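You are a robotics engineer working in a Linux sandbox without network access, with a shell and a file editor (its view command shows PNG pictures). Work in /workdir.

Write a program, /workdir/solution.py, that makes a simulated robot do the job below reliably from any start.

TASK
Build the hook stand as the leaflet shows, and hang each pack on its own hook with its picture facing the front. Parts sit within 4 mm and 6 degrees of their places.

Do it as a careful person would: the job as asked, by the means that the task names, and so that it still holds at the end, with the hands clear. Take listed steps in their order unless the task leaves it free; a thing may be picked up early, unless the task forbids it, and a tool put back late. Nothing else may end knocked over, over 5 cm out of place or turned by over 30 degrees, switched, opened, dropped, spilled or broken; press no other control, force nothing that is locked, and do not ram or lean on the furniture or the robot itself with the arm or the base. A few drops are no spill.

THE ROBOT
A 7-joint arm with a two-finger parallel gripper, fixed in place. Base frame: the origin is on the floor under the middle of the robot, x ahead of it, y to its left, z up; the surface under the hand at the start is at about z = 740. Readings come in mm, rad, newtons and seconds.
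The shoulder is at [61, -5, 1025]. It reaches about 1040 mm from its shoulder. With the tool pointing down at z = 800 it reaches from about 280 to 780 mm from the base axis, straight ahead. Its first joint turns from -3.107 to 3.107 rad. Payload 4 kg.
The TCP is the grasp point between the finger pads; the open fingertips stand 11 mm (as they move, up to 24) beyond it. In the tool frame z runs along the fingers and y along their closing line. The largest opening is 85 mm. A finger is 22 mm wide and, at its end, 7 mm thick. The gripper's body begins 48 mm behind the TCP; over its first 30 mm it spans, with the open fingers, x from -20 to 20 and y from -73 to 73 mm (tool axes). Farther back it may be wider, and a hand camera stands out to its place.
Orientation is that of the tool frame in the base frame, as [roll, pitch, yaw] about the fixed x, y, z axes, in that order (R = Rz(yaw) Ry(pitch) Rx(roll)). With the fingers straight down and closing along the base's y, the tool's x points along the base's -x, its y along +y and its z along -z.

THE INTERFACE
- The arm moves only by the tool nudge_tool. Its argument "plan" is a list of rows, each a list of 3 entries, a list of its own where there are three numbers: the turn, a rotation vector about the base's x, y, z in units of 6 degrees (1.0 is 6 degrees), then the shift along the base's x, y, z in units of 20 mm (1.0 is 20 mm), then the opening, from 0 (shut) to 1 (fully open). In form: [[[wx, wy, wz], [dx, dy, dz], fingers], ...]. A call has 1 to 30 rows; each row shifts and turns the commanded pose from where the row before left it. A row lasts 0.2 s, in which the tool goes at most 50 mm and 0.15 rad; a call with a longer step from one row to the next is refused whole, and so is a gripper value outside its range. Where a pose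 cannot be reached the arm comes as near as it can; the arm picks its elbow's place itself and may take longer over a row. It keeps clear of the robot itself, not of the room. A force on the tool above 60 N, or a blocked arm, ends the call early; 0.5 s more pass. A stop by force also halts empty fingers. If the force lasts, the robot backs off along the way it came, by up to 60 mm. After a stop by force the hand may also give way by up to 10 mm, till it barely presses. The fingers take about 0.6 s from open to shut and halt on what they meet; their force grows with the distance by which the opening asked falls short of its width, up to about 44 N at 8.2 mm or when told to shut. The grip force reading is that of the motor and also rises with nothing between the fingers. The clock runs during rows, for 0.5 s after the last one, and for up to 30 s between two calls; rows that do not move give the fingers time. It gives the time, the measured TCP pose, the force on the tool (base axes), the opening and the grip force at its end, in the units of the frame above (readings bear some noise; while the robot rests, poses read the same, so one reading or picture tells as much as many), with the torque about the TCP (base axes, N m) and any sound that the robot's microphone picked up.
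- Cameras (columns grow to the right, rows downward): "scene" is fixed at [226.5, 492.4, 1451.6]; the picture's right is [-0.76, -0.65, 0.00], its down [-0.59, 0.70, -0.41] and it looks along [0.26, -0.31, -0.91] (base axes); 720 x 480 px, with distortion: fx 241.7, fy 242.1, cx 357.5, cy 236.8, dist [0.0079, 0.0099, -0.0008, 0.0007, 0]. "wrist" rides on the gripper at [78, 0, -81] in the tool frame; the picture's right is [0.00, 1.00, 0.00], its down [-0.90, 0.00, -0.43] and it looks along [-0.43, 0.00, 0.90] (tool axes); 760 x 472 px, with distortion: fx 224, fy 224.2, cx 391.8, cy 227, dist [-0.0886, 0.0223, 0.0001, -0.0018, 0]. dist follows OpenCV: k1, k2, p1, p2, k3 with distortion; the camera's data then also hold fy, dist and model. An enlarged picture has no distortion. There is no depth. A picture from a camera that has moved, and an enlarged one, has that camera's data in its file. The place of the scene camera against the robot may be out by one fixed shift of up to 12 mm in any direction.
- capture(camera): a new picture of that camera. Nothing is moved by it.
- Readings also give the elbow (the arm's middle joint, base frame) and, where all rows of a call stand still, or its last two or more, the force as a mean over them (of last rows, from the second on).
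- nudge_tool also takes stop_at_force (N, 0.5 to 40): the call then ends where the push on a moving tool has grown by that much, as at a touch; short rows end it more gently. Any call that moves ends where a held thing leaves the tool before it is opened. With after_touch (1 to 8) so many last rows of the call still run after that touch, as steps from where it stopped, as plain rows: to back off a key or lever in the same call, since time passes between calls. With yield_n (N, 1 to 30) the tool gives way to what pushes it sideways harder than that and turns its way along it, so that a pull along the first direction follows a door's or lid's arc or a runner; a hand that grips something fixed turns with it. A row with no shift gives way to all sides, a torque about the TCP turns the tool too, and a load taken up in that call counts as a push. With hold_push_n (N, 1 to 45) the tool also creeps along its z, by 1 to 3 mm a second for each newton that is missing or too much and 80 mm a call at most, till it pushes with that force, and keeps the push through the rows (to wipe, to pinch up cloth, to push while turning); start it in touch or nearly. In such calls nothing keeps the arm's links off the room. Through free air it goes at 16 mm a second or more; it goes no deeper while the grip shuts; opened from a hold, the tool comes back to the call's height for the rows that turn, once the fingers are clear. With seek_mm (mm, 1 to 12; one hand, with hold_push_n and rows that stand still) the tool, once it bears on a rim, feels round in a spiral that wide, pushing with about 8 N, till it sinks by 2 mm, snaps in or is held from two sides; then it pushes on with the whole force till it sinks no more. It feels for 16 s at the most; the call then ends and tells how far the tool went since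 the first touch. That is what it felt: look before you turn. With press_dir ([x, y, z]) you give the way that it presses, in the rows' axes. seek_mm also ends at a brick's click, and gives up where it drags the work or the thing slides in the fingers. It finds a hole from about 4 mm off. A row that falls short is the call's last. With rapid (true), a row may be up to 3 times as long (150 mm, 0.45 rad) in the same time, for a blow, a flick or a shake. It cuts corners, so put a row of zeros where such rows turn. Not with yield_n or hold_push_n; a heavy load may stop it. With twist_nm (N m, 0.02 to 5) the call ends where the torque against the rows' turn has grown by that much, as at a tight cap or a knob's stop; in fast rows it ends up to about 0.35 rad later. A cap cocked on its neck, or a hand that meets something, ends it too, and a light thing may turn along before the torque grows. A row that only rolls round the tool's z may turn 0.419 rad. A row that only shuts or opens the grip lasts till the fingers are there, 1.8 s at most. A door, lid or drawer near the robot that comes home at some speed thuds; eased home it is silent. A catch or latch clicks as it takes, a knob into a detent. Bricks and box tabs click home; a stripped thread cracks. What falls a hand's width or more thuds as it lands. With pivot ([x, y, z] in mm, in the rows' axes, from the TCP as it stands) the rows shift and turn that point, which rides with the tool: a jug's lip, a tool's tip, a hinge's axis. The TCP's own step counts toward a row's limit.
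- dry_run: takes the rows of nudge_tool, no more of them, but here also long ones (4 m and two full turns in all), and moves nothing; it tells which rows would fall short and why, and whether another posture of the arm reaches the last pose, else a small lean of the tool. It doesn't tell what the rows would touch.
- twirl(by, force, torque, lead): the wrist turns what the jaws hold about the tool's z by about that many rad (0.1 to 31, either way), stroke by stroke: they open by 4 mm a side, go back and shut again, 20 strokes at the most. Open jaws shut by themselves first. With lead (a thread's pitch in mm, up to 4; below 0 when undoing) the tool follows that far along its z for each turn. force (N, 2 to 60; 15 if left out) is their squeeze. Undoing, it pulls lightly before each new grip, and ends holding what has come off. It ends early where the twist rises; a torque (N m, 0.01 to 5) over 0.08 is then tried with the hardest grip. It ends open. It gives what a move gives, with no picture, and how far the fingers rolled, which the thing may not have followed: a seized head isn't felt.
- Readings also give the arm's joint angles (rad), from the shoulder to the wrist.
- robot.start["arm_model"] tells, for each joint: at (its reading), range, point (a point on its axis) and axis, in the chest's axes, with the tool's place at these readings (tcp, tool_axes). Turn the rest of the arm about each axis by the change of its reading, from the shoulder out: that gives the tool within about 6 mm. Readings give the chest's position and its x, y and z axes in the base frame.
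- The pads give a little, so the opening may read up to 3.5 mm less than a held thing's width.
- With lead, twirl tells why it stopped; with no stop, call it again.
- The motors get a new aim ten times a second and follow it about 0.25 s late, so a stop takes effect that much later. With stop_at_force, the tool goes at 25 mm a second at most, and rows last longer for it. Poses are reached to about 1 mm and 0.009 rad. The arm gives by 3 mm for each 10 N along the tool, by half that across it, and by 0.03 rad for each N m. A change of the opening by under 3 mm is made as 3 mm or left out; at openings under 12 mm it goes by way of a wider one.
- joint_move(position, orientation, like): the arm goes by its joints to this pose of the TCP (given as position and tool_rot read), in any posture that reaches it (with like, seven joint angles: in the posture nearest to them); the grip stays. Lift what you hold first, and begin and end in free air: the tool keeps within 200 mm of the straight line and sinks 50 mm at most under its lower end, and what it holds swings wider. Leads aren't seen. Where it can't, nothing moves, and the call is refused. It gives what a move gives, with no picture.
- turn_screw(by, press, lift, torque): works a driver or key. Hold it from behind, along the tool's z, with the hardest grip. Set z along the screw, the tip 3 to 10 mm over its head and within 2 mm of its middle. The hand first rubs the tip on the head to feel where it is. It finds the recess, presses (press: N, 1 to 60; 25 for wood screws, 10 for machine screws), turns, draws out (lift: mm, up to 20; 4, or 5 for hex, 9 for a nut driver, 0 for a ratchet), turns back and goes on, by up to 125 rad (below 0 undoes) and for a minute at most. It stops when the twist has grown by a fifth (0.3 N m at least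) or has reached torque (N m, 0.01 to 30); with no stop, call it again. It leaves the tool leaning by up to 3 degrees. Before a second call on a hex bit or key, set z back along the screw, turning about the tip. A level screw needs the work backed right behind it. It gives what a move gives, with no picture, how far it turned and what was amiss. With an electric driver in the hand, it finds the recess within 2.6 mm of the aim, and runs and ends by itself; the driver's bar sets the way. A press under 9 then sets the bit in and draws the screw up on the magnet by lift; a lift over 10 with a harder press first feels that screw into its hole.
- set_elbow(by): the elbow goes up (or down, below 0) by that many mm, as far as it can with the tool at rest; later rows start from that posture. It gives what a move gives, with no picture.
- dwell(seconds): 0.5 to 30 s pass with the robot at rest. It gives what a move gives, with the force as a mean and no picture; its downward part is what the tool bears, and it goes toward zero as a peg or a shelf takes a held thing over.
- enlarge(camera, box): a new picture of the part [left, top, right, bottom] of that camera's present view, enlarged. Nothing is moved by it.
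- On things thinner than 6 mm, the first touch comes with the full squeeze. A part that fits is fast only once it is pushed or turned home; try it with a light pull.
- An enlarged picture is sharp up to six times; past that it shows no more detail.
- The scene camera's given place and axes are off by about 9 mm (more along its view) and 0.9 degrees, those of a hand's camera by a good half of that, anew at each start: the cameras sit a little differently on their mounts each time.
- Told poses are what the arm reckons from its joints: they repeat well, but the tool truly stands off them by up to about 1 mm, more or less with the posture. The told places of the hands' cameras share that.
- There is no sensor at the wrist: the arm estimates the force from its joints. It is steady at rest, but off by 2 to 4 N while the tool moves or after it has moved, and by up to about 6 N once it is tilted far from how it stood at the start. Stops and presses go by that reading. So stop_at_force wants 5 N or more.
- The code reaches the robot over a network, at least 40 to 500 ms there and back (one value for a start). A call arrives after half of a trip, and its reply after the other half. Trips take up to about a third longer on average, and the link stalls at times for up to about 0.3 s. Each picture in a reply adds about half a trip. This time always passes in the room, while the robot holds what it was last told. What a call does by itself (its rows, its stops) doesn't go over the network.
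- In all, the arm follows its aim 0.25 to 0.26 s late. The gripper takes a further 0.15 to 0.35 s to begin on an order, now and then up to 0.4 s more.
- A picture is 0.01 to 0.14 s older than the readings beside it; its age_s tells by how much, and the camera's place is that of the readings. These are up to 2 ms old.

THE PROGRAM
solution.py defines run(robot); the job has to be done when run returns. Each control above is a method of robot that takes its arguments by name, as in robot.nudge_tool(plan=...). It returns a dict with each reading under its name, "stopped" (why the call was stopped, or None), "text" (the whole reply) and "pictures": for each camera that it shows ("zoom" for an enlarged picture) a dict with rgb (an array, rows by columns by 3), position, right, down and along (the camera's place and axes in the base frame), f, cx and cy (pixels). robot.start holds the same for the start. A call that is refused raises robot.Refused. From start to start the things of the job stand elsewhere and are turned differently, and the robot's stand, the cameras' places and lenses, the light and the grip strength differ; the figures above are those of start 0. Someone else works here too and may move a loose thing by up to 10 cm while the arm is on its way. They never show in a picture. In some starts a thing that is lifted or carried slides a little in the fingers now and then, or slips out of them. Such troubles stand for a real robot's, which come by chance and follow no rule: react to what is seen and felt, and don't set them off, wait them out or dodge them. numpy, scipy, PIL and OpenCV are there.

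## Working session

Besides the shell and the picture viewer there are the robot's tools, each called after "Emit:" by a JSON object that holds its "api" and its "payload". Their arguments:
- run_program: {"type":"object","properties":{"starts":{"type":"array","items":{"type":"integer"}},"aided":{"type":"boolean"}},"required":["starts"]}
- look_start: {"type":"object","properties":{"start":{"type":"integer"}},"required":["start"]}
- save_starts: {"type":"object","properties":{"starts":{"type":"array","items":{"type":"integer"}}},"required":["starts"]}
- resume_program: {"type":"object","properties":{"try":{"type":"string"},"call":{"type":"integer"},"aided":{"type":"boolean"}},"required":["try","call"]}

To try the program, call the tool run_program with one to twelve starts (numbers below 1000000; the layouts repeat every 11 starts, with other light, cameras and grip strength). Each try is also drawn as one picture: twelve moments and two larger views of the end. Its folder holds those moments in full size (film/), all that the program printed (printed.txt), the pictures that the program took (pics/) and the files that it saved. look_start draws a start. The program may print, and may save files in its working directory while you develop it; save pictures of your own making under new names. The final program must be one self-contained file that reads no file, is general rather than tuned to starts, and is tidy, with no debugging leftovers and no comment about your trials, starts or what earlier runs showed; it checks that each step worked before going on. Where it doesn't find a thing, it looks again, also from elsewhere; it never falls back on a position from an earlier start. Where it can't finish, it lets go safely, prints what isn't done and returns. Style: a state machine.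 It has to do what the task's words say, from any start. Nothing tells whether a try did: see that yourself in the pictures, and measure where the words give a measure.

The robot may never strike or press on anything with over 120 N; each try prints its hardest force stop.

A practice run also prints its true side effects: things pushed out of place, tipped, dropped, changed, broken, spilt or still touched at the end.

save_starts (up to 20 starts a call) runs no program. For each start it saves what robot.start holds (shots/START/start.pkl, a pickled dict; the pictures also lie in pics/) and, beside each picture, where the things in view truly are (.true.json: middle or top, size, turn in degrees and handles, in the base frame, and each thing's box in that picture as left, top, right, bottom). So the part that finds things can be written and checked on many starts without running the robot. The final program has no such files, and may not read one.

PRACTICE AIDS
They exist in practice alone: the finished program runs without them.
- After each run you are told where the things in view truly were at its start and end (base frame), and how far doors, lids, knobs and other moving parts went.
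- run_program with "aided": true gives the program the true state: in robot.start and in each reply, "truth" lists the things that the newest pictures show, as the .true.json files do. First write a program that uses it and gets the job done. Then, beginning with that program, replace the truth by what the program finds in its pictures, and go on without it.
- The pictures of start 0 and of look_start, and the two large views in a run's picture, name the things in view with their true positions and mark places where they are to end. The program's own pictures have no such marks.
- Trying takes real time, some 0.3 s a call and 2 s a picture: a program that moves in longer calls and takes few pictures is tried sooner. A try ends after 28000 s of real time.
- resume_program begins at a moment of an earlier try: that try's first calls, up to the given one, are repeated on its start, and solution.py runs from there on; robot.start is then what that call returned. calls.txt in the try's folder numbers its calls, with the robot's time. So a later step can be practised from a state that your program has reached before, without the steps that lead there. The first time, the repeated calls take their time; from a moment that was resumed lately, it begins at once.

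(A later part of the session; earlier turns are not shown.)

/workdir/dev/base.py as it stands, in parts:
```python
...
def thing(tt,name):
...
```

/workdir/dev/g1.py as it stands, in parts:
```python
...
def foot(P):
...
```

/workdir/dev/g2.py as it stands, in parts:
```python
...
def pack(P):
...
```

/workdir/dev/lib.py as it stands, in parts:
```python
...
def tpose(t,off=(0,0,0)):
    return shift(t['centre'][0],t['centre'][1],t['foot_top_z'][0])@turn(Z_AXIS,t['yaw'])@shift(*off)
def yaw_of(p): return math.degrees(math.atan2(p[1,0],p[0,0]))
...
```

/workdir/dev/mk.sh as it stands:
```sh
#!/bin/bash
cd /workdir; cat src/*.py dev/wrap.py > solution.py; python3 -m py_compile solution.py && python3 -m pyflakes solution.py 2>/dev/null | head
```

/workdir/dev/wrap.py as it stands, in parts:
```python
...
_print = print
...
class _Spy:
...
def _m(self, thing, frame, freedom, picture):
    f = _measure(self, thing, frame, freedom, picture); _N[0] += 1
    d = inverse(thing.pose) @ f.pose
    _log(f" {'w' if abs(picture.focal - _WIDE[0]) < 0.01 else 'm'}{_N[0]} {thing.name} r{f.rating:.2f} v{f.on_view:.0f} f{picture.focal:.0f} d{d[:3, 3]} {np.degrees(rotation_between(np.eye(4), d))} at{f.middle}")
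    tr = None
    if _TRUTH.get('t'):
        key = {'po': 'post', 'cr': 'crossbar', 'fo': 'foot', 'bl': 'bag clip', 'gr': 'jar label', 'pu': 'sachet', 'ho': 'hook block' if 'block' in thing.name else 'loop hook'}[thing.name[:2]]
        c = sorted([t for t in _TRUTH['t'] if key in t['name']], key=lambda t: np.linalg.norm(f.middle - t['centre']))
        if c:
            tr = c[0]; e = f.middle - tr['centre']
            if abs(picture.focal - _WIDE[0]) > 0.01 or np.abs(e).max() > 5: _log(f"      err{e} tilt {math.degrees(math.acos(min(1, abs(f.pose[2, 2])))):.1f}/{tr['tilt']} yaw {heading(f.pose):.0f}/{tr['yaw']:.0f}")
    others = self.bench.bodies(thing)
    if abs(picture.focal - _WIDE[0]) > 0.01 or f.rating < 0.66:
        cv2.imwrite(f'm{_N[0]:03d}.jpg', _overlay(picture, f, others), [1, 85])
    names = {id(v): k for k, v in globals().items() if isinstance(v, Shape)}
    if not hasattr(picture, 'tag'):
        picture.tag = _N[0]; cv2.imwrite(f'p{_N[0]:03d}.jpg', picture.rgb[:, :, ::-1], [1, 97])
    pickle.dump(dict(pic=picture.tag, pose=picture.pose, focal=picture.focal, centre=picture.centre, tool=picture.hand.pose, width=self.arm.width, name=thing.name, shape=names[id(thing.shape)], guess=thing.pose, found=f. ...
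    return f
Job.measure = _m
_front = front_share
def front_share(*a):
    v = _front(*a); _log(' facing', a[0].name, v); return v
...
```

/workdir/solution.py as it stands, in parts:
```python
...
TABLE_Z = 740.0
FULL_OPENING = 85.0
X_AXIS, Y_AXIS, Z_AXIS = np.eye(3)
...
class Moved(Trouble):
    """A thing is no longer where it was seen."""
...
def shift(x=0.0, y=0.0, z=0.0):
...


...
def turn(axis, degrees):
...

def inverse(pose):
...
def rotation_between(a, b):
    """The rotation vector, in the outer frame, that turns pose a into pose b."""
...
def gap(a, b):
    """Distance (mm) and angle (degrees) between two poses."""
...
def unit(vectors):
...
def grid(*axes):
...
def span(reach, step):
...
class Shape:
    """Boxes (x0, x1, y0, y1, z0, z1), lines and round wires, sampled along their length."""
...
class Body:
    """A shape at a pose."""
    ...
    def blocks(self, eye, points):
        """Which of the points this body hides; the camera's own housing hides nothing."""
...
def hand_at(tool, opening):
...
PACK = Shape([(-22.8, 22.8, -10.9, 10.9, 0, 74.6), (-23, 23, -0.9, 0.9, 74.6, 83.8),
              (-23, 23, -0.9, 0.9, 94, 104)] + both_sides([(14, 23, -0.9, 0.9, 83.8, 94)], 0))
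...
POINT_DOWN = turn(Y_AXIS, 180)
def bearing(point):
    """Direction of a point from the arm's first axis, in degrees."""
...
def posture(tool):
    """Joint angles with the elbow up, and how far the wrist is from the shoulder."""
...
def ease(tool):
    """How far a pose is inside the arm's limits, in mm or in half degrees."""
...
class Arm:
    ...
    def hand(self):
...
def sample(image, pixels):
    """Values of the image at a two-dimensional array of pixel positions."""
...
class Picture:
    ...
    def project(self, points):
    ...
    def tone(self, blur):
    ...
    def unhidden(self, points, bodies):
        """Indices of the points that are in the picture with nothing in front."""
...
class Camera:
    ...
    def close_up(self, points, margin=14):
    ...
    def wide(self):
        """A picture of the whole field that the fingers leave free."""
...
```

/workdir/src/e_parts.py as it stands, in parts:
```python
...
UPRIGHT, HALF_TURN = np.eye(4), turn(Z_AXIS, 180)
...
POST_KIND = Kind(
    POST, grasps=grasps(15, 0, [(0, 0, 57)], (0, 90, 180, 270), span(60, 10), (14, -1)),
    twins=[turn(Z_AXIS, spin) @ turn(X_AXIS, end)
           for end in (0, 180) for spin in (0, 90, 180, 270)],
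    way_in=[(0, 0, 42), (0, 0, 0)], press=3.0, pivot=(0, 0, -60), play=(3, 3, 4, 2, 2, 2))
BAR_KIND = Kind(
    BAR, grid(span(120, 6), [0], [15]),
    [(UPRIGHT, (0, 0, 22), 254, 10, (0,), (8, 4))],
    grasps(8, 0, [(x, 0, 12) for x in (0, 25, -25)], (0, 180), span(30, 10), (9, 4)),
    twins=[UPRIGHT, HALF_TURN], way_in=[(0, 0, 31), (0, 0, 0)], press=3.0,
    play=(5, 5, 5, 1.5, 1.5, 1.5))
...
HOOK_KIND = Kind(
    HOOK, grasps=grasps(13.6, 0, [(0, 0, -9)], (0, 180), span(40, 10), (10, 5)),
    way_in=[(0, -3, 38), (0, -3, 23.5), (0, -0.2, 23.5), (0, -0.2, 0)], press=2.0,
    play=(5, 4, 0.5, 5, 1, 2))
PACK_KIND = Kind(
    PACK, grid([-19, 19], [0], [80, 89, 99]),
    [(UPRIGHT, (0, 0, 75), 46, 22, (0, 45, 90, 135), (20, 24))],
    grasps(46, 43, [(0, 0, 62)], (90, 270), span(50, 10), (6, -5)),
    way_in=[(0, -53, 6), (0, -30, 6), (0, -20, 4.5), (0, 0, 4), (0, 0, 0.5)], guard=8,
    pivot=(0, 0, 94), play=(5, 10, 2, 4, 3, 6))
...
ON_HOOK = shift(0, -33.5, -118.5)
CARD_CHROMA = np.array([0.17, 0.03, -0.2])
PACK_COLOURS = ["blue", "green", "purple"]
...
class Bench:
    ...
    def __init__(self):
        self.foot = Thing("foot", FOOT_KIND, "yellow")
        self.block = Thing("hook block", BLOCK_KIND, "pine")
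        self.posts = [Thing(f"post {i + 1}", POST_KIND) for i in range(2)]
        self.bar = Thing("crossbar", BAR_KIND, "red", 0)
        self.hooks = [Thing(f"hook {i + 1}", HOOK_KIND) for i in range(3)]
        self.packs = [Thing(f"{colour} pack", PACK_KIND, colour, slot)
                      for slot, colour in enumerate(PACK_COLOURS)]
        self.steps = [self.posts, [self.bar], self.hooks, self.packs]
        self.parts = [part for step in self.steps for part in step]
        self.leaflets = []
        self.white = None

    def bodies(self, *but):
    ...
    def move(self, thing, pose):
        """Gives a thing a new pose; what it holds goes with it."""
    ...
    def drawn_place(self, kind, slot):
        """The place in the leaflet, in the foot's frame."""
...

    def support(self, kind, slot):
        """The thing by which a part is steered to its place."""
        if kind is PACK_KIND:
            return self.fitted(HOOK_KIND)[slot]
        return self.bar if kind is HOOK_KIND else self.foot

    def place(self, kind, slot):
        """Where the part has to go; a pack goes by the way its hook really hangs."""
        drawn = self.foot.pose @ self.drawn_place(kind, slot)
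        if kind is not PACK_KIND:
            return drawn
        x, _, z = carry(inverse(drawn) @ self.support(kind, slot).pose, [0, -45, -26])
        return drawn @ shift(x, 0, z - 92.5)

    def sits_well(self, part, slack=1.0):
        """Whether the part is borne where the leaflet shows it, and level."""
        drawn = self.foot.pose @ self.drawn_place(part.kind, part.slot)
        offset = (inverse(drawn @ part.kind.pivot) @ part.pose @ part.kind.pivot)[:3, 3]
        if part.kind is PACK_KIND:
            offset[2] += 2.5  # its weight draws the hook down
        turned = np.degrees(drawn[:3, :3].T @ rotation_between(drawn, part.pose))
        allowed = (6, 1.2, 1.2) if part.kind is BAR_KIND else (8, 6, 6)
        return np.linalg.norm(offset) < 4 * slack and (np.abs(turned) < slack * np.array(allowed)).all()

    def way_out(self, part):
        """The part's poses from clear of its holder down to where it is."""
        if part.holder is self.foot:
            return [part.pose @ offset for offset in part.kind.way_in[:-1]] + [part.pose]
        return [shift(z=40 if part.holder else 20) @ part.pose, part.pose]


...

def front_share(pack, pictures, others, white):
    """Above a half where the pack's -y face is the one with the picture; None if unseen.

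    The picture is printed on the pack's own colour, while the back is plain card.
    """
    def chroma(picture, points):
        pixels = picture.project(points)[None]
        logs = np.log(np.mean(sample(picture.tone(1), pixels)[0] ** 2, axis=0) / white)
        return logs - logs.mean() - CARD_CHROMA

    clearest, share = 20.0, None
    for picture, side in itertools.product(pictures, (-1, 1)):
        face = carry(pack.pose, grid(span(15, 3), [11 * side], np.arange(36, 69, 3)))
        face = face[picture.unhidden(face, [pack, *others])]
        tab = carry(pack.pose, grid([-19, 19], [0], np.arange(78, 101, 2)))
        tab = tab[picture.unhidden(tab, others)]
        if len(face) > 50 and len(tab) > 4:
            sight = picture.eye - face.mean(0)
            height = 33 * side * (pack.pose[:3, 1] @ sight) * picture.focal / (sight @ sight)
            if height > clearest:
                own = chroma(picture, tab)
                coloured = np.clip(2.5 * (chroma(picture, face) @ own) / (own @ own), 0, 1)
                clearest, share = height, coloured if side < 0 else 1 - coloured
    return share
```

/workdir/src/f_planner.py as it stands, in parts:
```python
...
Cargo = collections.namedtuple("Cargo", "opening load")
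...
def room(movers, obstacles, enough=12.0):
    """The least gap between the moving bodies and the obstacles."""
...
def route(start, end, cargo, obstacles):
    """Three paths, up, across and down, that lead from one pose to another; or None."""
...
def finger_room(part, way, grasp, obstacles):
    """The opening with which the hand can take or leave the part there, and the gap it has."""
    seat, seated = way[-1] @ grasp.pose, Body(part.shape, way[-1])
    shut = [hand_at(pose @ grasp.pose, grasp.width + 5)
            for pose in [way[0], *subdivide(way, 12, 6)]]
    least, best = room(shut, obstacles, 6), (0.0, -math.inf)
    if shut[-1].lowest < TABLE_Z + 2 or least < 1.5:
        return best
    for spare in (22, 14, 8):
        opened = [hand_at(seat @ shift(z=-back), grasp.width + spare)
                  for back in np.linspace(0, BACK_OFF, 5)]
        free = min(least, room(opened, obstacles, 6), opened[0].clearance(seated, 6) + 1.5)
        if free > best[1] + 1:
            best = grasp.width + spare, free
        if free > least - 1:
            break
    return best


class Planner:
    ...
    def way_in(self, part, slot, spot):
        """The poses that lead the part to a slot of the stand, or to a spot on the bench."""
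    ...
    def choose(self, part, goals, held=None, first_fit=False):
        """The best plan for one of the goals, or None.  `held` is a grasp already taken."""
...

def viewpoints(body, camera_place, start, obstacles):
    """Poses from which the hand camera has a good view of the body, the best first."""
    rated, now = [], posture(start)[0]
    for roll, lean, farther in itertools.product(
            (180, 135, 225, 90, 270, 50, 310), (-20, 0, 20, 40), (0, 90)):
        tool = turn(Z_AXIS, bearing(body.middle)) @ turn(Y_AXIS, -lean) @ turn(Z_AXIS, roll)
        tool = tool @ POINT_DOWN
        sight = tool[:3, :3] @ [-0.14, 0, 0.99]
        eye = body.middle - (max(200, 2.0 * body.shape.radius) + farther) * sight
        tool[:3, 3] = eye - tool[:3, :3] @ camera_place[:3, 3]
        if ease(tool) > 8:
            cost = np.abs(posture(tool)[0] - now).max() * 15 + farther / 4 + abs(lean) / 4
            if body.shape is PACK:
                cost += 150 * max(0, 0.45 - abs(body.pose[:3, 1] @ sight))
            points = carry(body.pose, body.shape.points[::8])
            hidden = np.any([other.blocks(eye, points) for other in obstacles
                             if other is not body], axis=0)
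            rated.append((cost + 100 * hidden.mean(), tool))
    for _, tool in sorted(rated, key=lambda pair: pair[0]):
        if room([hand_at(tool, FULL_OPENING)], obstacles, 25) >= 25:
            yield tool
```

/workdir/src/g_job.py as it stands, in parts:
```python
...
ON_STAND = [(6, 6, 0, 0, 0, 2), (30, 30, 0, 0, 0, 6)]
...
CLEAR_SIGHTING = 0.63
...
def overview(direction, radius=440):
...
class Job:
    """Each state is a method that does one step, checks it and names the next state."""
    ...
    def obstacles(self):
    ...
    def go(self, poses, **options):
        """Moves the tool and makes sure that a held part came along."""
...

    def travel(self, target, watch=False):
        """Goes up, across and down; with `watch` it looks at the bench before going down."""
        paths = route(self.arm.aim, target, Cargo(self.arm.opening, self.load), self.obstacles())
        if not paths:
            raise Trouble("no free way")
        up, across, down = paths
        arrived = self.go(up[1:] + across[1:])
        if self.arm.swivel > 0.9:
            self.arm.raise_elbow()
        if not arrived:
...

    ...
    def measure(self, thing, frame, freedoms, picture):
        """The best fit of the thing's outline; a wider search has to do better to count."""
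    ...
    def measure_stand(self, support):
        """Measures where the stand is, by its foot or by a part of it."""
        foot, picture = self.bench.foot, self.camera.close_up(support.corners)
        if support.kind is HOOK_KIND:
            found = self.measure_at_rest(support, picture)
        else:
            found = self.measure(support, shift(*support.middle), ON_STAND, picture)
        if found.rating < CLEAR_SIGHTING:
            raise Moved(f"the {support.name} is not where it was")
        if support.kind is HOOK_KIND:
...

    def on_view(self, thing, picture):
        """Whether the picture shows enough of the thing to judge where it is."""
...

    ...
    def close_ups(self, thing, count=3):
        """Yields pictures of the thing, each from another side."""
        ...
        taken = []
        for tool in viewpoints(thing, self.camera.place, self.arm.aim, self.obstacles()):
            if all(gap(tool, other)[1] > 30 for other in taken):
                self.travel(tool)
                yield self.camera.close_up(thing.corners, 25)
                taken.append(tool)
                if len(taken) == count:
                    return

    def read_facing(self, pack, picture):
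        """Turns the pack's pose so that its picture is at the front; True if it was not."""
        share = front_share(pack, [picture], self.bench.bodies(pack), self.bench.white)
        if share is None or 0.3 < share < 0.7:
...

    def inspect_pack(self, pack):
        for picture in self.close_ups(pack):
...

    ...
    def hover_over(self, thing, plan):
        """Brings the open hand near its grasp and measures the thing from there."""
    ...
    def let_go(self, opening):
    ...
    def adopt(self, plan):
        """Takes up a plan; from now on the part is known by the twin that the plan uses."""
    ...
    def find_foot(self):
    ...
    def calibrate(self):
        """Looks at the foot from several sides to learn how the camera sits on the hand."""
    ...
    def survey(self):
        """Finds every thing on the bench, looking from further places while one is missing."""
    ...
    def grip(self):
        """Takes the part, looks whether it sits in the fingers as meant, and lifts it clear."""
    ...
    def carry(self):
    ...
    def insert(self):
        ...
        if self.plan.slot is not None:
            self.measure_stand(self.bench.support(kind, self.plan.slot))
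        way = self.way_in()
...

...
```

```bash
cd /workdir; python3 - <<'E'
p='src/e_parts.py'; s=open(p).read()
a=s.index('def front_share')
s=s[:a]+'''def faces_front(pack, picture, others, white):
    """Whether the pack's -y face is the one with the picture; None where that is unclear.

    The picture is printed on the pack's own colour, while the back is plain card.
    """
    def chroma(points):
        logs = np.log(sample(picture.tone(1), picture.project(points)[None])[0] ** 2 / white)
        return logs - logs.mean(1, keepdims=True) - CARD_CHROMA

    slant = pack.pose[:3, 1] @ unit(picture.eye - pack.middle)
    face = carry(pack.pose, grid(span(18, 3), [math.copysign(11, slant)], np.arange(36, 69, 2)))
    face = face[picture.unhidden(face, [pack, *others])]
    tab = carry(pack.pose, grid([-19, 19], [0], np.arange(78, 101, 2)))
    tab = tab[picture.unhidden(tab, others)]
    if abs(slant) < 0.3 or len(face) < 80 or len(tab) < 5:
        return None
    own = np.median(chroma(tab), axis=0)
    coloured = np.percentile(chroma(face) @ own / (own @ own), 85)
    return None if 0.27 < coloured < 0.36 else bool((coloured > 0.3) == (slant < 0))
'''
a=s.index('    def support(self'); b=s.index('    def way_out')
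s=s[:a]+'''    def place(self, kind, slot):
        """Where the part has to go."""
        drawn = self.foot.pose @ self.drawn_place(kind, slot)
        if kind is not PACK_KIND:
            return drawn
        loaded = any(pack.holder for pack in self.packs)
        return drawn @ (LOADED_SAG if loaded else EMPTY_SAG)

    def sits_well(self, part, slack=1.0):
        """Whether the part is borne at its place, and level."""
        place, pivot = self.place(part.kind, part.slot), part.kind.pivot
        turned = np.degrees(place[:3, :3].T @ rotation_between(place, part.pose))
        allowed = np.array((6, 1.2, 1.2) if part.kind is BAR_KIND else (8, 6, 6))
        return (gap(place @ pivot, part.pose @ pivot)[0] < 4 * slack
                and (np.abs(turned) < slack * allowed).all())

'''+s[b:]
s=s.replace('''CARD_CHROMA =''','''# The joints have play: a hook hangs a little low, and more so once the stand bears a pack.
EMPTY_SAG, LOADED_SAG = shift(0, 0, -2.0), shift(0, -2.5, -4.2)
CARD_CHROMA =''')
open(p,'w').write(s)

p='src/f_planner.py'; s=open(p).read()
s=s.replace("grasp.width + 5)","grasp.width + 2)")
a=s.index('def viewpoints')
s=s[:a]+'''def viewpoints(body, camera_place, start, obstacles):
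    """Poses that give the hand camera a good view of the body, the best first, with the sight."""
    rated, now = [], posture(start)[0]
    points = carry(body.pose, body.shape.points[::8])
    for roll, lean, aside, farther in itertools.product(
            (180, 135, 225, 90, 270, 50, 310), (-20, 0, 20, 40), (0, -0.5, 0.5), (0, 90)):
        tool = turn(Z_AXIS, bearing(body.middle)) @ turn(Y_AXIS, -lean) @ turn(Z_AXIS, roll)
        tool = tool @ POINT_DOWN
        sight = tool[:3, :3] @ unit(np.array([-0.14, aside, 1]))
        eye = body.middle - (max(200, 2.0 * body.shape.radius) + farther) * sight
        tool[:3, 3] = eye - tool[:3, :3] @ camera_place[:3, 3]
        if ease(tool) > 8 and sight[2] < -0.7:
            cost = (15 * np.abs(posture(tool)[0] - now).max() + farther / 4 + abs(lean) / 4
                    + 10 * abs(aside))
            if body.shape is PACK:
                cost += 200 * max(0, 0.5 - abs(body.pose[:3, 1] @ sight))
            hidden = np.any([other.blocks(eye, points) for other in obstacles
                             if other is not body], axis=0)
            rated.append((cost + 150 * hidden.mean(), tool, sight))
    for _, tool, sight in sorted(rated, key=lambda view: view[0]):
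        if room([hand_at(tool, FULL_OPENING)], obstacles, 25) >= 25 and tool[2, 3] > TABLE_Z + 90:
            yield tool, sight
'''
open(p,'w').write(s)

p='src/g_job.py'; s=open(p).read()
s=s.replace('''        for tool in viewpoints(thing, self.camera.place, self.arm.aim, self.obstacles()):
            if all(gap(tool, other)[1] > 30 for other in taken):
                self.travel(tool)
                yield self.camera.close_up(thing.corners, 25)
                taken.append(tool)
''','''        for tool, sight in viewpoints(thing, self.camera.place, self.arm.aim, self.obstacles()):
            if all(sight @ other < 0.85 for other in taken) and self.paths_to(tool):
                self.travel(tool)
                yield self.camera.close_up(thing.corners, 25)
                taken.append(sight)
''')
s=s.replace('''    def travel(self, target, watch=False):''','''    def paths_to(self, target):
        return route(self.arm.aim, target, Cargo(self.arm.opening, self.load), self.obstacles())

    def travel(self, target, watch=False):''').replace('''        paths = route(self.arm.aim, target, Cargo(self.arm.opening, self.load), self.obstacles())
        if not''','''        paths = self.paths_to(target)
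        if not''')
a=s.index('        share = front_share'); b=s.index('    def inspect_pack')
s=s[:a]+'''        front = faces_front(pack, picture, self.bench.bodies(pack), self.bench.white)
        pack.facing_known |= front is not None
        if front is False:
            pack.pose = pack.pose @ HALF_TURN
        return front is False

'''+s[b:]
a=s.index('        foot, picture = self.bench.foot, self.camera.close_up(support.corners)'); b=s.index('    def on_view')
s=s[:a]+'''        foot, picture = self.bench.foot, self.camera.close_up(support.corners)
        found = self.measure(support, shift(*support.middle), ON_STAND, picture)
        if found.rating < CLEAR_SIGHTING:
            raise Moved(f"the {support.name} is not where it was")
        self.bench.move(foot, found.pose @ inverse(support.pose) @ foot.pose)

'''+s[b:]
s=s.replace("self.measure_stand(self.bench.support(kind, self.plan.slot))","self.measure_stand(self.bench.bar if kind is HOOK_KIND else self.bench.foot)")
open(p,'w').write(s)
p='dev/wrap.py'; s=open(p).read()
s=s.replace("_front = front_share\ndef front_share(*a):","_front = faces_front\ndef faces_front(*a):")
open(p,'w').write(s)
E
cat > dev/drops.py <<'E'

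# ======================= drop data collection (practice only) =======================
def _pack(p, width): return dict(rgb=cv2.imencode('.jpg', p.rgb, [1, 97])[1], pose=p.pose, focal=p.focal, centre=p.centre, tool=p.hand.pose, width=width)
def run(robot):
    job = Job(_Spy(robot)); B = job.bench
    job.find_foot(); job.calibrate(); job.survey()
    rng = np.random.default_rng(int(abs(B.foot.pose[0, 3]) * 1000))
    middle = bearing(B.foot.middle); names = {id(v): k for k, v in globals().items() if isinstance(v, Shape)}
    def shots():
        out = []; job.arm.opening = FULL_OPENING; seen = []
        for offset in (26, 0, -28):
            job.travel(overview(middle + offset)); out.append(_pack(job.camera.wide(), 85)); seen += [t for t in _TRUTH['t'] if t not in seen]
        return out, seen
    before, truth0 = shots(); first = before; bodies0 = [(names[id(b.shape)], b.pose) for b in B.bodies()]
    order = [B.posts[0], B.hooks[2], B.bar, B.hooks[1], B.packs[1], B.posts[1], B.packs[0], B.hooks[0], B.packs[2]]
    for i, part in enumerate(order):
        try:
            job.part = part
            old = [(names[id(b.shape)], b.pose) for b in B.bodies()]
            slot = part.slot if part.slot is not None else int(rng.integers(2 if part.kind is POST_KIND else 3))
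            plan = None
            for part.pose in (part.pose, part.pose @ HALF_TURN)[:1 + (part.kind is PACK_KIND)]:
                plan = job.planner.choose(part, [(slot, None)])
                if plan: break
            if not plan: _print('no plan', part.name); continue
            job.adopt(plan); job.hover_over(part, plan); job.grip()
            up, across, down = job.paths_to(job.way_in()[0] @ inverse(job.load.pose))
            path = up[1:] + across[1:] + down[1:]
            k = max(1, int(len(path) * rng.uniform(0.05, 0.85)))
            job.arm.move(path[:k][:-1] or path[:1], settle=0); job.arm.opening = plan.grasp.width + 14
            job.arm.move(path[k - 1:k + 2], settle=4)
            at = job.arm.pose @ job.load.pose
            job.load = None; part.pose = part.holder = None
            now, truth = shots()
            key = {'po': 'post', 'cr': 'crossbar', 'bl': 'bag clip', 'gr': 'jar label', 'pu': 'sachet', 'ho': 'loop hook'}[part.name[:2]]
            new = sorted([t for t in truth if key in t['name']], key=lambda t: -min([np.linalg.norm(np.subtract(t['centre'], o['centre'])) for o in truth0 if o['name'] == t['name']] or [0]))
            t = new[0] if new else None
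            _print(part.name, 'from', carry(at, part.shape.middle).round(), 'to', t and (t['centre'], t['tilt'], t['foot_top_z']))
            close = []
            if t and t['centre'][2] > 700:
                r = part.shape.radius + 10
                ball = Body(Shape([(-r * .8, r * .8, -r * .8, r * .8, -15, 15)], spacing=10), shift(*t['centre']) @ shift(*rng.normal(0, 4, 3)))
                close = [_pack(p, 85) for p in job.close_ups(ball, 3)]
            pickle.dump(dict(shape=names[id(part.shape)], name=part.name, colour=part.colour, before=before, first=first, now=now, close=close, truth=t, all=truth, white=B.white, old=old, bodies0=bodies0, bodies=[(names[id(b.shape)], b.pose) for b in B.bodies()], at=at), open(f'drop{i}.pkl', 'wb'))
            before, truth0 = now, truth
        except Trouble as e:
            _print('trouble', part.name, e)
            if job.load: job.let_go(job.plan.take)
            part.pose = part.holder = None
            try: before, truth0 = shots()
            except Trouble: return
E
cat src/*.py dev/wrap.py dev/drops.py > solution.py; python3 -m pyflakes solution.py
```

```text
python3.13: No module named pyflakes
```

Emit:
{"api": "run_program", "payload": {"starts": [11,16,21,15], "aided": true}}

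```text
start 11: the program ran to its end; ended at 560 s after 237 calls; force stops 0; side effects: none; picture: runs/017_start11/film.png
truly, at the start (base frame, mm): stand foot middle [270.0, 477.0, 761.0], turned -41.0 degrees; square post middle [457.0, 374.0, 823.0], turned -27.0 degrees; square post middle [435.0, 331.0, 823.0], turned -27.0 degrees; crossbar middle [169.0, 376.0, 752.0], turned -66.0 degrees; loop hook middle [399.0, 291.0, 771.0], turned -117.0 degrees; bag clip pack middle [57.0, 543.0, 792.0], turned -35.0 degrees; loop hook middle [373.0, 239.0, 771.0], turned -117.0 degrees; jar label pack middle [194.0, 655.0, 792.0], turned -50.0 degrees; loop hook middle [347.0, 188.0, 771.0], turned -117.0 degrees; drying sachet pack middle [68.0, 605.0, 792.0], turned -51.0 degrees; hook block middle [406.0, 274.0, 762.0], turned -117.0 degrees; leaflet middle [471.0, 610.0, 873.0], turned -41.0 degrees; sale flash middle [599.0, 146.0, 783.0], turned -45.0 degrees; sign frame middle [680.0, 171.0, 799.0], turned -45.0 degrees; fitting block middle [652.0, 143.0, 749.0], turned -45.0 degrees; top rail middle [567.0, 58.0, 751.0], turned -45.0 degrees
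truly, at the end (base frame, mm): stand foot middle [270.0, 477.0, 761.0], turned -41.0 degrees; square post middle [438.0, 390.0, 845.0], turned -8.0 degrees; square post middle [433.0, 332.0, 823.0], turned -29.0 degrees; crossbar middle [167.0, 375.0, 752.0], turned -66.0 degrees; loop hook middle [397.0, 292.0, 770.0], turned -118.0 degrees; bag clip pack middle [141.0, 450.0, 775.0], turned 124.0 degrees; loop hook middle [352.0, 274.0, 761.0], turned -117.0 degrees; jar label pack middle [286.0, 578.0, 770.0], turned 49.0 degrees; loop hook middle [311.0, 378.0, 761.0], turned -141.0 degrees; drying sachet pack middle [69.0, 601.0, 792.0], turned -48.0 degrees; snack box middle [-101.0, 684.0, 750.0], turned 48.0 degrees; leaflet middle [472.0, 610.0, 873.0], turned -41.0 degrees; hook block middle [404.0, 275.0, 762.0], turned -118.0 degrees
trouble post 1 cannot make out the post 1 in the fingers
hook 3 from [290. 450. 953.] to ([311.0, 378.0, 761.0], 90, [744.0, 778.0])
trouble crossbar cannot make out the crossbar in the fingers
hook 2 from [367. 241. 950.] to ([352.0, 274.0, 761.0], 63, [733.0, 788.0])
green pack from [234. 517. 998.] to ([286.0, 578.0, 770.0], 98, [740.0, 800.0])
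post 2 from [ 417.  404. 1010.] to ([438.0, 390.0, 845.0], 0, [770.0, 920.0])
blue pack from [167. 493. 987.] to ([141.0, 450.0, 775.0], 68, [741.0, 810.0])
trouble hook 1 could not take hold of the hook 1
purple pack from [ 68. 602. 986.] to ([69.0, 601.0, 792.0], 0, [740.0, 844.0])

start 16: the program ran to its end; ended at 636 s after 254 calls; force stops 0; side effects: hook bar was dropped, not set down; hook post was dropped, not set down; hook post was dropped, not set down; picture: runs/017_start16/film.png
truly, at the start (base frame, mm): stand foot middle [337.0, 555.0, 761.0], turned -58.0 degrees; square post middle [483.0, 409.0, 823.0], turned -22.0 degrees; square post middle [465.0, 365.0, 823.0], turned -22.0 degrees; crossbar middle [177.0, 436.0, 752.0], turned -48.0 degrees; loop hook middle [433.0, 322.0, 771.0], turned -112.0 degrees; bag clip pack middle [155.0, 566.0, 792.0], turned -17.0 degrees; loop hook middle [411.0, 268.0, 771.0], turned -112.0 degrees; jar label pack middle [181.0, 690.0, 792.0], turned 116.0 degrees; loop hook middle [389.0, 214.0, 771.0], turned -112.0 degrees; drying sachet pack middle [78.0, 634.0, 792.0], turned -18.0 degrees; hook block middle [441.0, 305.0, 762.0], turned -112.0 degrees
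truly, at the end (base frame, mm): stand foot middle [337.0, 555.0, 761.0], turned -58.0 degrees; square post middle [391.0, 553.0, 826.0], turned 7.0 degrees; square post middle [296.0, 636.0, 826.0], turned 31.0 degrees; crossbar middle [190.0, 457.0, 752.0], turned -35.0 degrees; loop hook middle [401.0, 352.0, 753.0], turned -23.0 degrees; bag clip pack middle [174.0, 567.0, 751.0], turned 107.0 degrees; loop hook middle [410.0, 268.0, 771.0], turned -112.0 degrees; jar label pack middle [146.0, 767.0, 763.0], turned 114.0 degrees; loop hook middle [413.0, 245.0, 779.0], turned 161.0 degrees; drying sachet pack middle [35.0, 666.0, 763.0], turned -29.0 degrees; snack box middle [-66.0, 719.0, 750.0], turned 48.0 degrees; yellow mailer right inner wall middle [-242.0, 686.0, 741.0], turned to 0.0 degrees (shut 90.0, open 0.0); yellow mailer right wall top middle [-266.0, 710.0, 741.0], turned to 0.0 degrees (shut 90.0, open 0.0); yellow mailer right back ear middle [-231.0, 805.0, 741.0], turned to 0.0 degrees (shut 90.0, open 0.0); yellow mailer right outer wall middle [-291.0, 735.0, 741.0], turned to 0.0 degrees (shut 90.0, open 0.0); yellow mailer right lid wing middle [-173.0, 880.0, 741.0], turned to 0.0 degrees (shut 90.0, open 0.0)
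truly, parts that move: yellow mailer right lid wing turns from 90 (shut) to 0 (open) degrees: 0 at the start, 0 to 0 on the way, 0 at the end; yellow mailer lid turns from 90 (shut) to 0 (open) degrees: -0 at the start, -0 to -0 on the way, -0 at the end; yellow mailer right inner wall turns from 90 (shut) to 0 (open) degrees: 0 at the start, 0 to 0 on the way, 0 at the end; yellow mailer right wall top turns from 90 (shut) to 0 (open) degrees: 0 at the start, 0 to 0 on the way, 0 at the end; yellow mailer right back ear turns from 90 (shut) to 0 (open) degrees: 0 at the start, 0 to 0 on the way, 0 at the end; yellow mailer right outer wall turns from 90 (shut) to 0 (open) degrees: 0 at the start, 0 to 0 on the way, 0 at the end
post 1 from [303. 660. 944.] to ([296.0, 636.0, 826.0], 0, [751.0, 901.0])
hook 3 from [417. 307. 965.] to ([415.0, 246.0, 779.0], 47, [740.0, 818.0])
crossbar from [198. 461. 951.] to ([190.0, 457.0, 752.0], 0, [740.0, 765.0])
trouble hook 2 could not take hold of the hook 2
green pack from [180. 690. 936.] to ([146.0, 767.0, 763.0], 90, [740.0, 786.0])
post 2 from [ 369.  567. 1013.] to ([391.0, 553.0, 826.0], 0, [751.0, 901.0])
blue pack from [250. 589. 987.] to ([174.0, 567.0, 751.0], 90, [740.0, 762.0])
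hook 1 from [430. 354. 953.] to ([401.0, 352.0, 753.0], 109, [730.0, 777.0])
purple pack from [143. 610. 989.] to ([35.0, 666.0, 763.0], 90, [740.0, 786.0])

start 21: the program ran to its end; ended at 340 s after 143 calls; force stops 0; side effects: none; picture: runs/017_start21/film.png
truly, at the start (base frame, mm): stand foot middle [324.0, 491.0, 761.0], turned -42.0 degrees; square post middle [550.0, 316.0, 823.0], turned -44.0 degrees; square post middle [517.0, 282.0, 823.0], turned -44.0 degrees; crossbar middle [205.0, 389.0, 752.0], turned 151.0 degrees; loop hook middle [471.0, 253.0, 771.0], turned -134.0 degrees; bag clip pack middle [141.0, 578.0, 792.0], turned -10.0 degrees; loop hook middle [431.0, 211.0, 771.0], turned -134.0 degrees; jar label pack middle [210.0, 637.0, 792.0], turned 71.0 degrees; loop hook middle [391.0, 169.0, 771.0], turned -134.0 degrees; drying sachet pack middle [67.0, 570.0, 792.0], turned 112.0 degrees; hook block middle [473.0, 235.0, 762.0], turned -134.0 degrees; sale flash middle [634.0, 111.0, 783.0], turned -45.0 degrees; top rail middle [602.0, 23.0, 751.0], turned -45.0 degrees; sign frame middle [716.0, 136.0, 799.0], turned -45.0 degrees; fitting block middle [687.0, 107.0, 749.0], turned -45.0 degrees; sign stem middle [705.0, 40.0, 781.0], turned 135.0 degrees
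truly, at the end (base frame, mm): stand foot middle [324.0, 491.0, 761.0], turned -42.0 degrees; square post middle [282.0, 467.0, 758.0], turned -45.0 degrees; square post middle [517.0, 282.0, 823.0], turned -44.0 degrees; crossbar middle [246.0, 480.0, 758.0], turned -136.0 degrees; loop hook middle [471.0, 253.0, 771.0], turned -134.0 degrees; bag clip pack middle [141.0, 578.0, 792.0], turned -10.0 degrees; loop hook middle [431.0, 211.0, 771.0], turned -134.0 degrees; jar label pack middle [210.0, 637.0, 792.0], turned 71.0 degrees; loop hook middle [391.0, 169.0, 771.0], turned -134.0 degrees; drying sachet pack middle [67.0, 570.0, 792.0], turned 112.0 degrees
truly, parts that move: yellow mailer right inner wall turns from 90 (shut) to 0 (open) degrees: 0 at the start, 0 to 0 on the way, 0 at the end
trouble post 1 the hook block is not where it was
trouble hook 3 the hook block is not where it was
crossbar from [275. 469. 954.] to ([247.0, 480.0, 758.0], 90, [740.0, 776.0])
trouble hook 2 the hook block is not where it was
trouble green pack the blue pack is not where it was
post 2 from [ 260.  592. 1010.] to ([282.0, 467.0, 758.0], 90, [751.0, 766.0])
trouble blue pack the blue pack is not where it was
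trouble hook 1 the hook block is not where it was
trouble purple pack the purple pack is not where it was

start 15: the program ran to its end; ended at 568 s after 245 calls; force stops 0; side effects: none; picture: runs/017_start15/film.png
truly, at the start (base frame, mm): stand foot middle [376.0, 526.0, 761.0], turned -137.0 degrees; square post middle [591.0, 492.0, 823.0], turned -54.0 degrees; square post middle [552.0, 464.0, 823.0], turned -54.0 degrees; crossbar middle [99.0, 615.0, 752.0], turned 145.0 degrees; loop hook middle [503.0, 444.0, 771.0], turned -144.0 degrees; bag clip pack middle [320.0, 768.0, 792.0], turned 21.0 degrees; loop hook middle [456.0, 409.0, 771.0], turned -144.0 degrees; jar label pack middle [295.0, 668.0, 792.0], turned -29.0 degrees; loop hook middle [409.0, 375.0, 771.0], turned -144.0 degrees; drying sachet pack middle [110.0, 719.0, 792.0], turned -44.0 degrees; sale flash middle [670.0, 288.0, 783.0], turned -45.0 degrees; top rail middle [638.0, 199.0, 751.0], turned -45.0 degrees; hook block middle [501.0, 425.0, 762.0], turned -144.0 degrees; sign stem middle [740.0, 217.0, 781.0], turned 135.0 degrees; sign frame middle [751.0, 313.0, 799.0], turned -45.0 degrees; fitting block middle [723.0, 284.0, 749.0], turned -45.0 degrees
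truly, at the end (base frame, mm): stand foot middle [376.0, 526.0, 761.0], turned -137.0 degrees; square post middle [282.0, 472.0, 765.0], turned -125.0 degrees; square post middle [553.0, 464.0, 823.0], turned -54.0 degrees; crossbar middle [326.0, 528.0, 759.0], turned -157.0 degrees; loop hook middle [503.0, 443.0, 771.0], turned -143.0 degrees; bag clip pack middle [378.0, 681.0, 751.0], turned 14.0 degrees; loop hook middle [426.0, 452.0, 753.0], turned 103.0 degrees; jar label pack middle [235.0, 552.0, 751.0], turned 130.0 degrees; loop hook middle [411.0, 375.0, 771.0], turned -143.0 degrees; drying sachet pack middle [302.0, 648.0, 751.0], turned 178.0 degrees; hook block middle [501.0, 425.0, 762.0], turned -143.0 degrees; leaflet middle [530.0, 789.0, 873.0], turned -49.0 degrees; snack box middle [-30.0, 825.0, 750.0], turned 48.0 degrees
truly, parts that move: yellow mailer right inner wall turns from 90 (shut) to 0 (open) degrees: 0 at the start, 0 to 0 on the way, 0 at the end; yellow mailer right back ear turns from 90 (shut) to 0 (open) degrees: 0 at the start, 0 to 0 on the way, 0 at the end; yellow mailer right outer wall turns from 90 (shut) to 0 (open) degrees: 0 at the start, 0 to 0 on the way, 0 at the end; yellow mailer right lid wing turns from 90 (shut) to 0 (open) degrees: 0 at the start, 0 to 0 on the way, 0 at the end
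post 1 from [553. 465. 939.] to ([553.0, 464.0, 823.0], 0, [748.0, 898.0])
hook 3 from [410. 375. 886.] to ([410.0, 376.0, 771.0], 1, [754.0, 788.0])
crossbar from [364. 524. 948.] to ([328.0, 525.0, 759.0], 90, [742.0, 776.0])
hook 2 from [432. 425. 951.] to ([426.0, 452.0, 753.0], 108, [730.0, 776.0])
green pack from [340. 564. 967.] to ([234.0, 551.0, 751.0], 90, [740.0, 762.0])
post 2 from [ 346.  439. 1017.] to ([282.0, 472.0, 765.0], 86, [751.0, 779.0])
blue pack from [393. 613. 918.] to ([351.0, 661.0, 751.0], 90, [740.0, 762.0])
trouble hook 1 the hook 1 is not where it was
purple pack from [272. 549. 989.] to ([302.0, 648.0, 751.0], 90, [740.0, 762.0])
```

```bash
cd /workdir; ls; wc -l src/*.py dev/*.py; cat dev/mk.sh; ls runs | tail -30
```

```text
__pycache__
dev
pics
runs
shots
solution.py
src
start0
v
   113 src/a_poses.py
   178 src/b_shapes.py
   119 src/c_arm.py
   375 src/d_vision.py
   247 src/e_parts.py
   316 src/f_planner.py
   526 src/g_job.py
    75 dev/base.py
    34 dev/brief.py
    14 dev/col.py
    51 dev/drops.py
    36 dev/e1.py
    24 dev/e2.py
    37 dev/e3.py
    37 dev/e4.py
    25 dev/e5.py
    23 dev/e6.py
    46 dev/fit.py
    29 dev/fit_bar.py
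    43 dev/fit_rest.py
    34 dev/g1.py
    50 dev/g2.py
    79 dev/geo.py
    31 dev/lib.py
    21 dev/plan_view.py
    13 dev/sheet.py
    18 dev/t1.py
    10 dev/t10.py
    25 dev/t11.py
    18 dev/t12.py
    22 dev/t13.py
    24 dev/t2.py
    11 dev/t3.py
    18 dev/t4.py
    19 dev/t5.py
    23 dev/t6.py
    50 dev/t7.py
    12 dev/t8.py
    20 dev/t9.py
    79 dev/wrap.py
  2925 total
#!/bin/bash
cd /workdir; cat src/*.py dev/wrap.py > solution.py; python3 -m py_compile solution.py && python3 -m pyflakes solution.py 2>/dev/null | head
008_start4
008_start5
008_start6
008_start7
008_start8
008_start9
009_start0
009_start6
010_start0
011_start0
011_start10
011_start5
011_start6
012_start0
012_start1
012_start6
012_start7
013_start1
014_start1
015_start1
016_start0
016_start2
016_start3
016_start4
016_start6
016_start7
017_start11
017_start15
017_start16
017_start21
```

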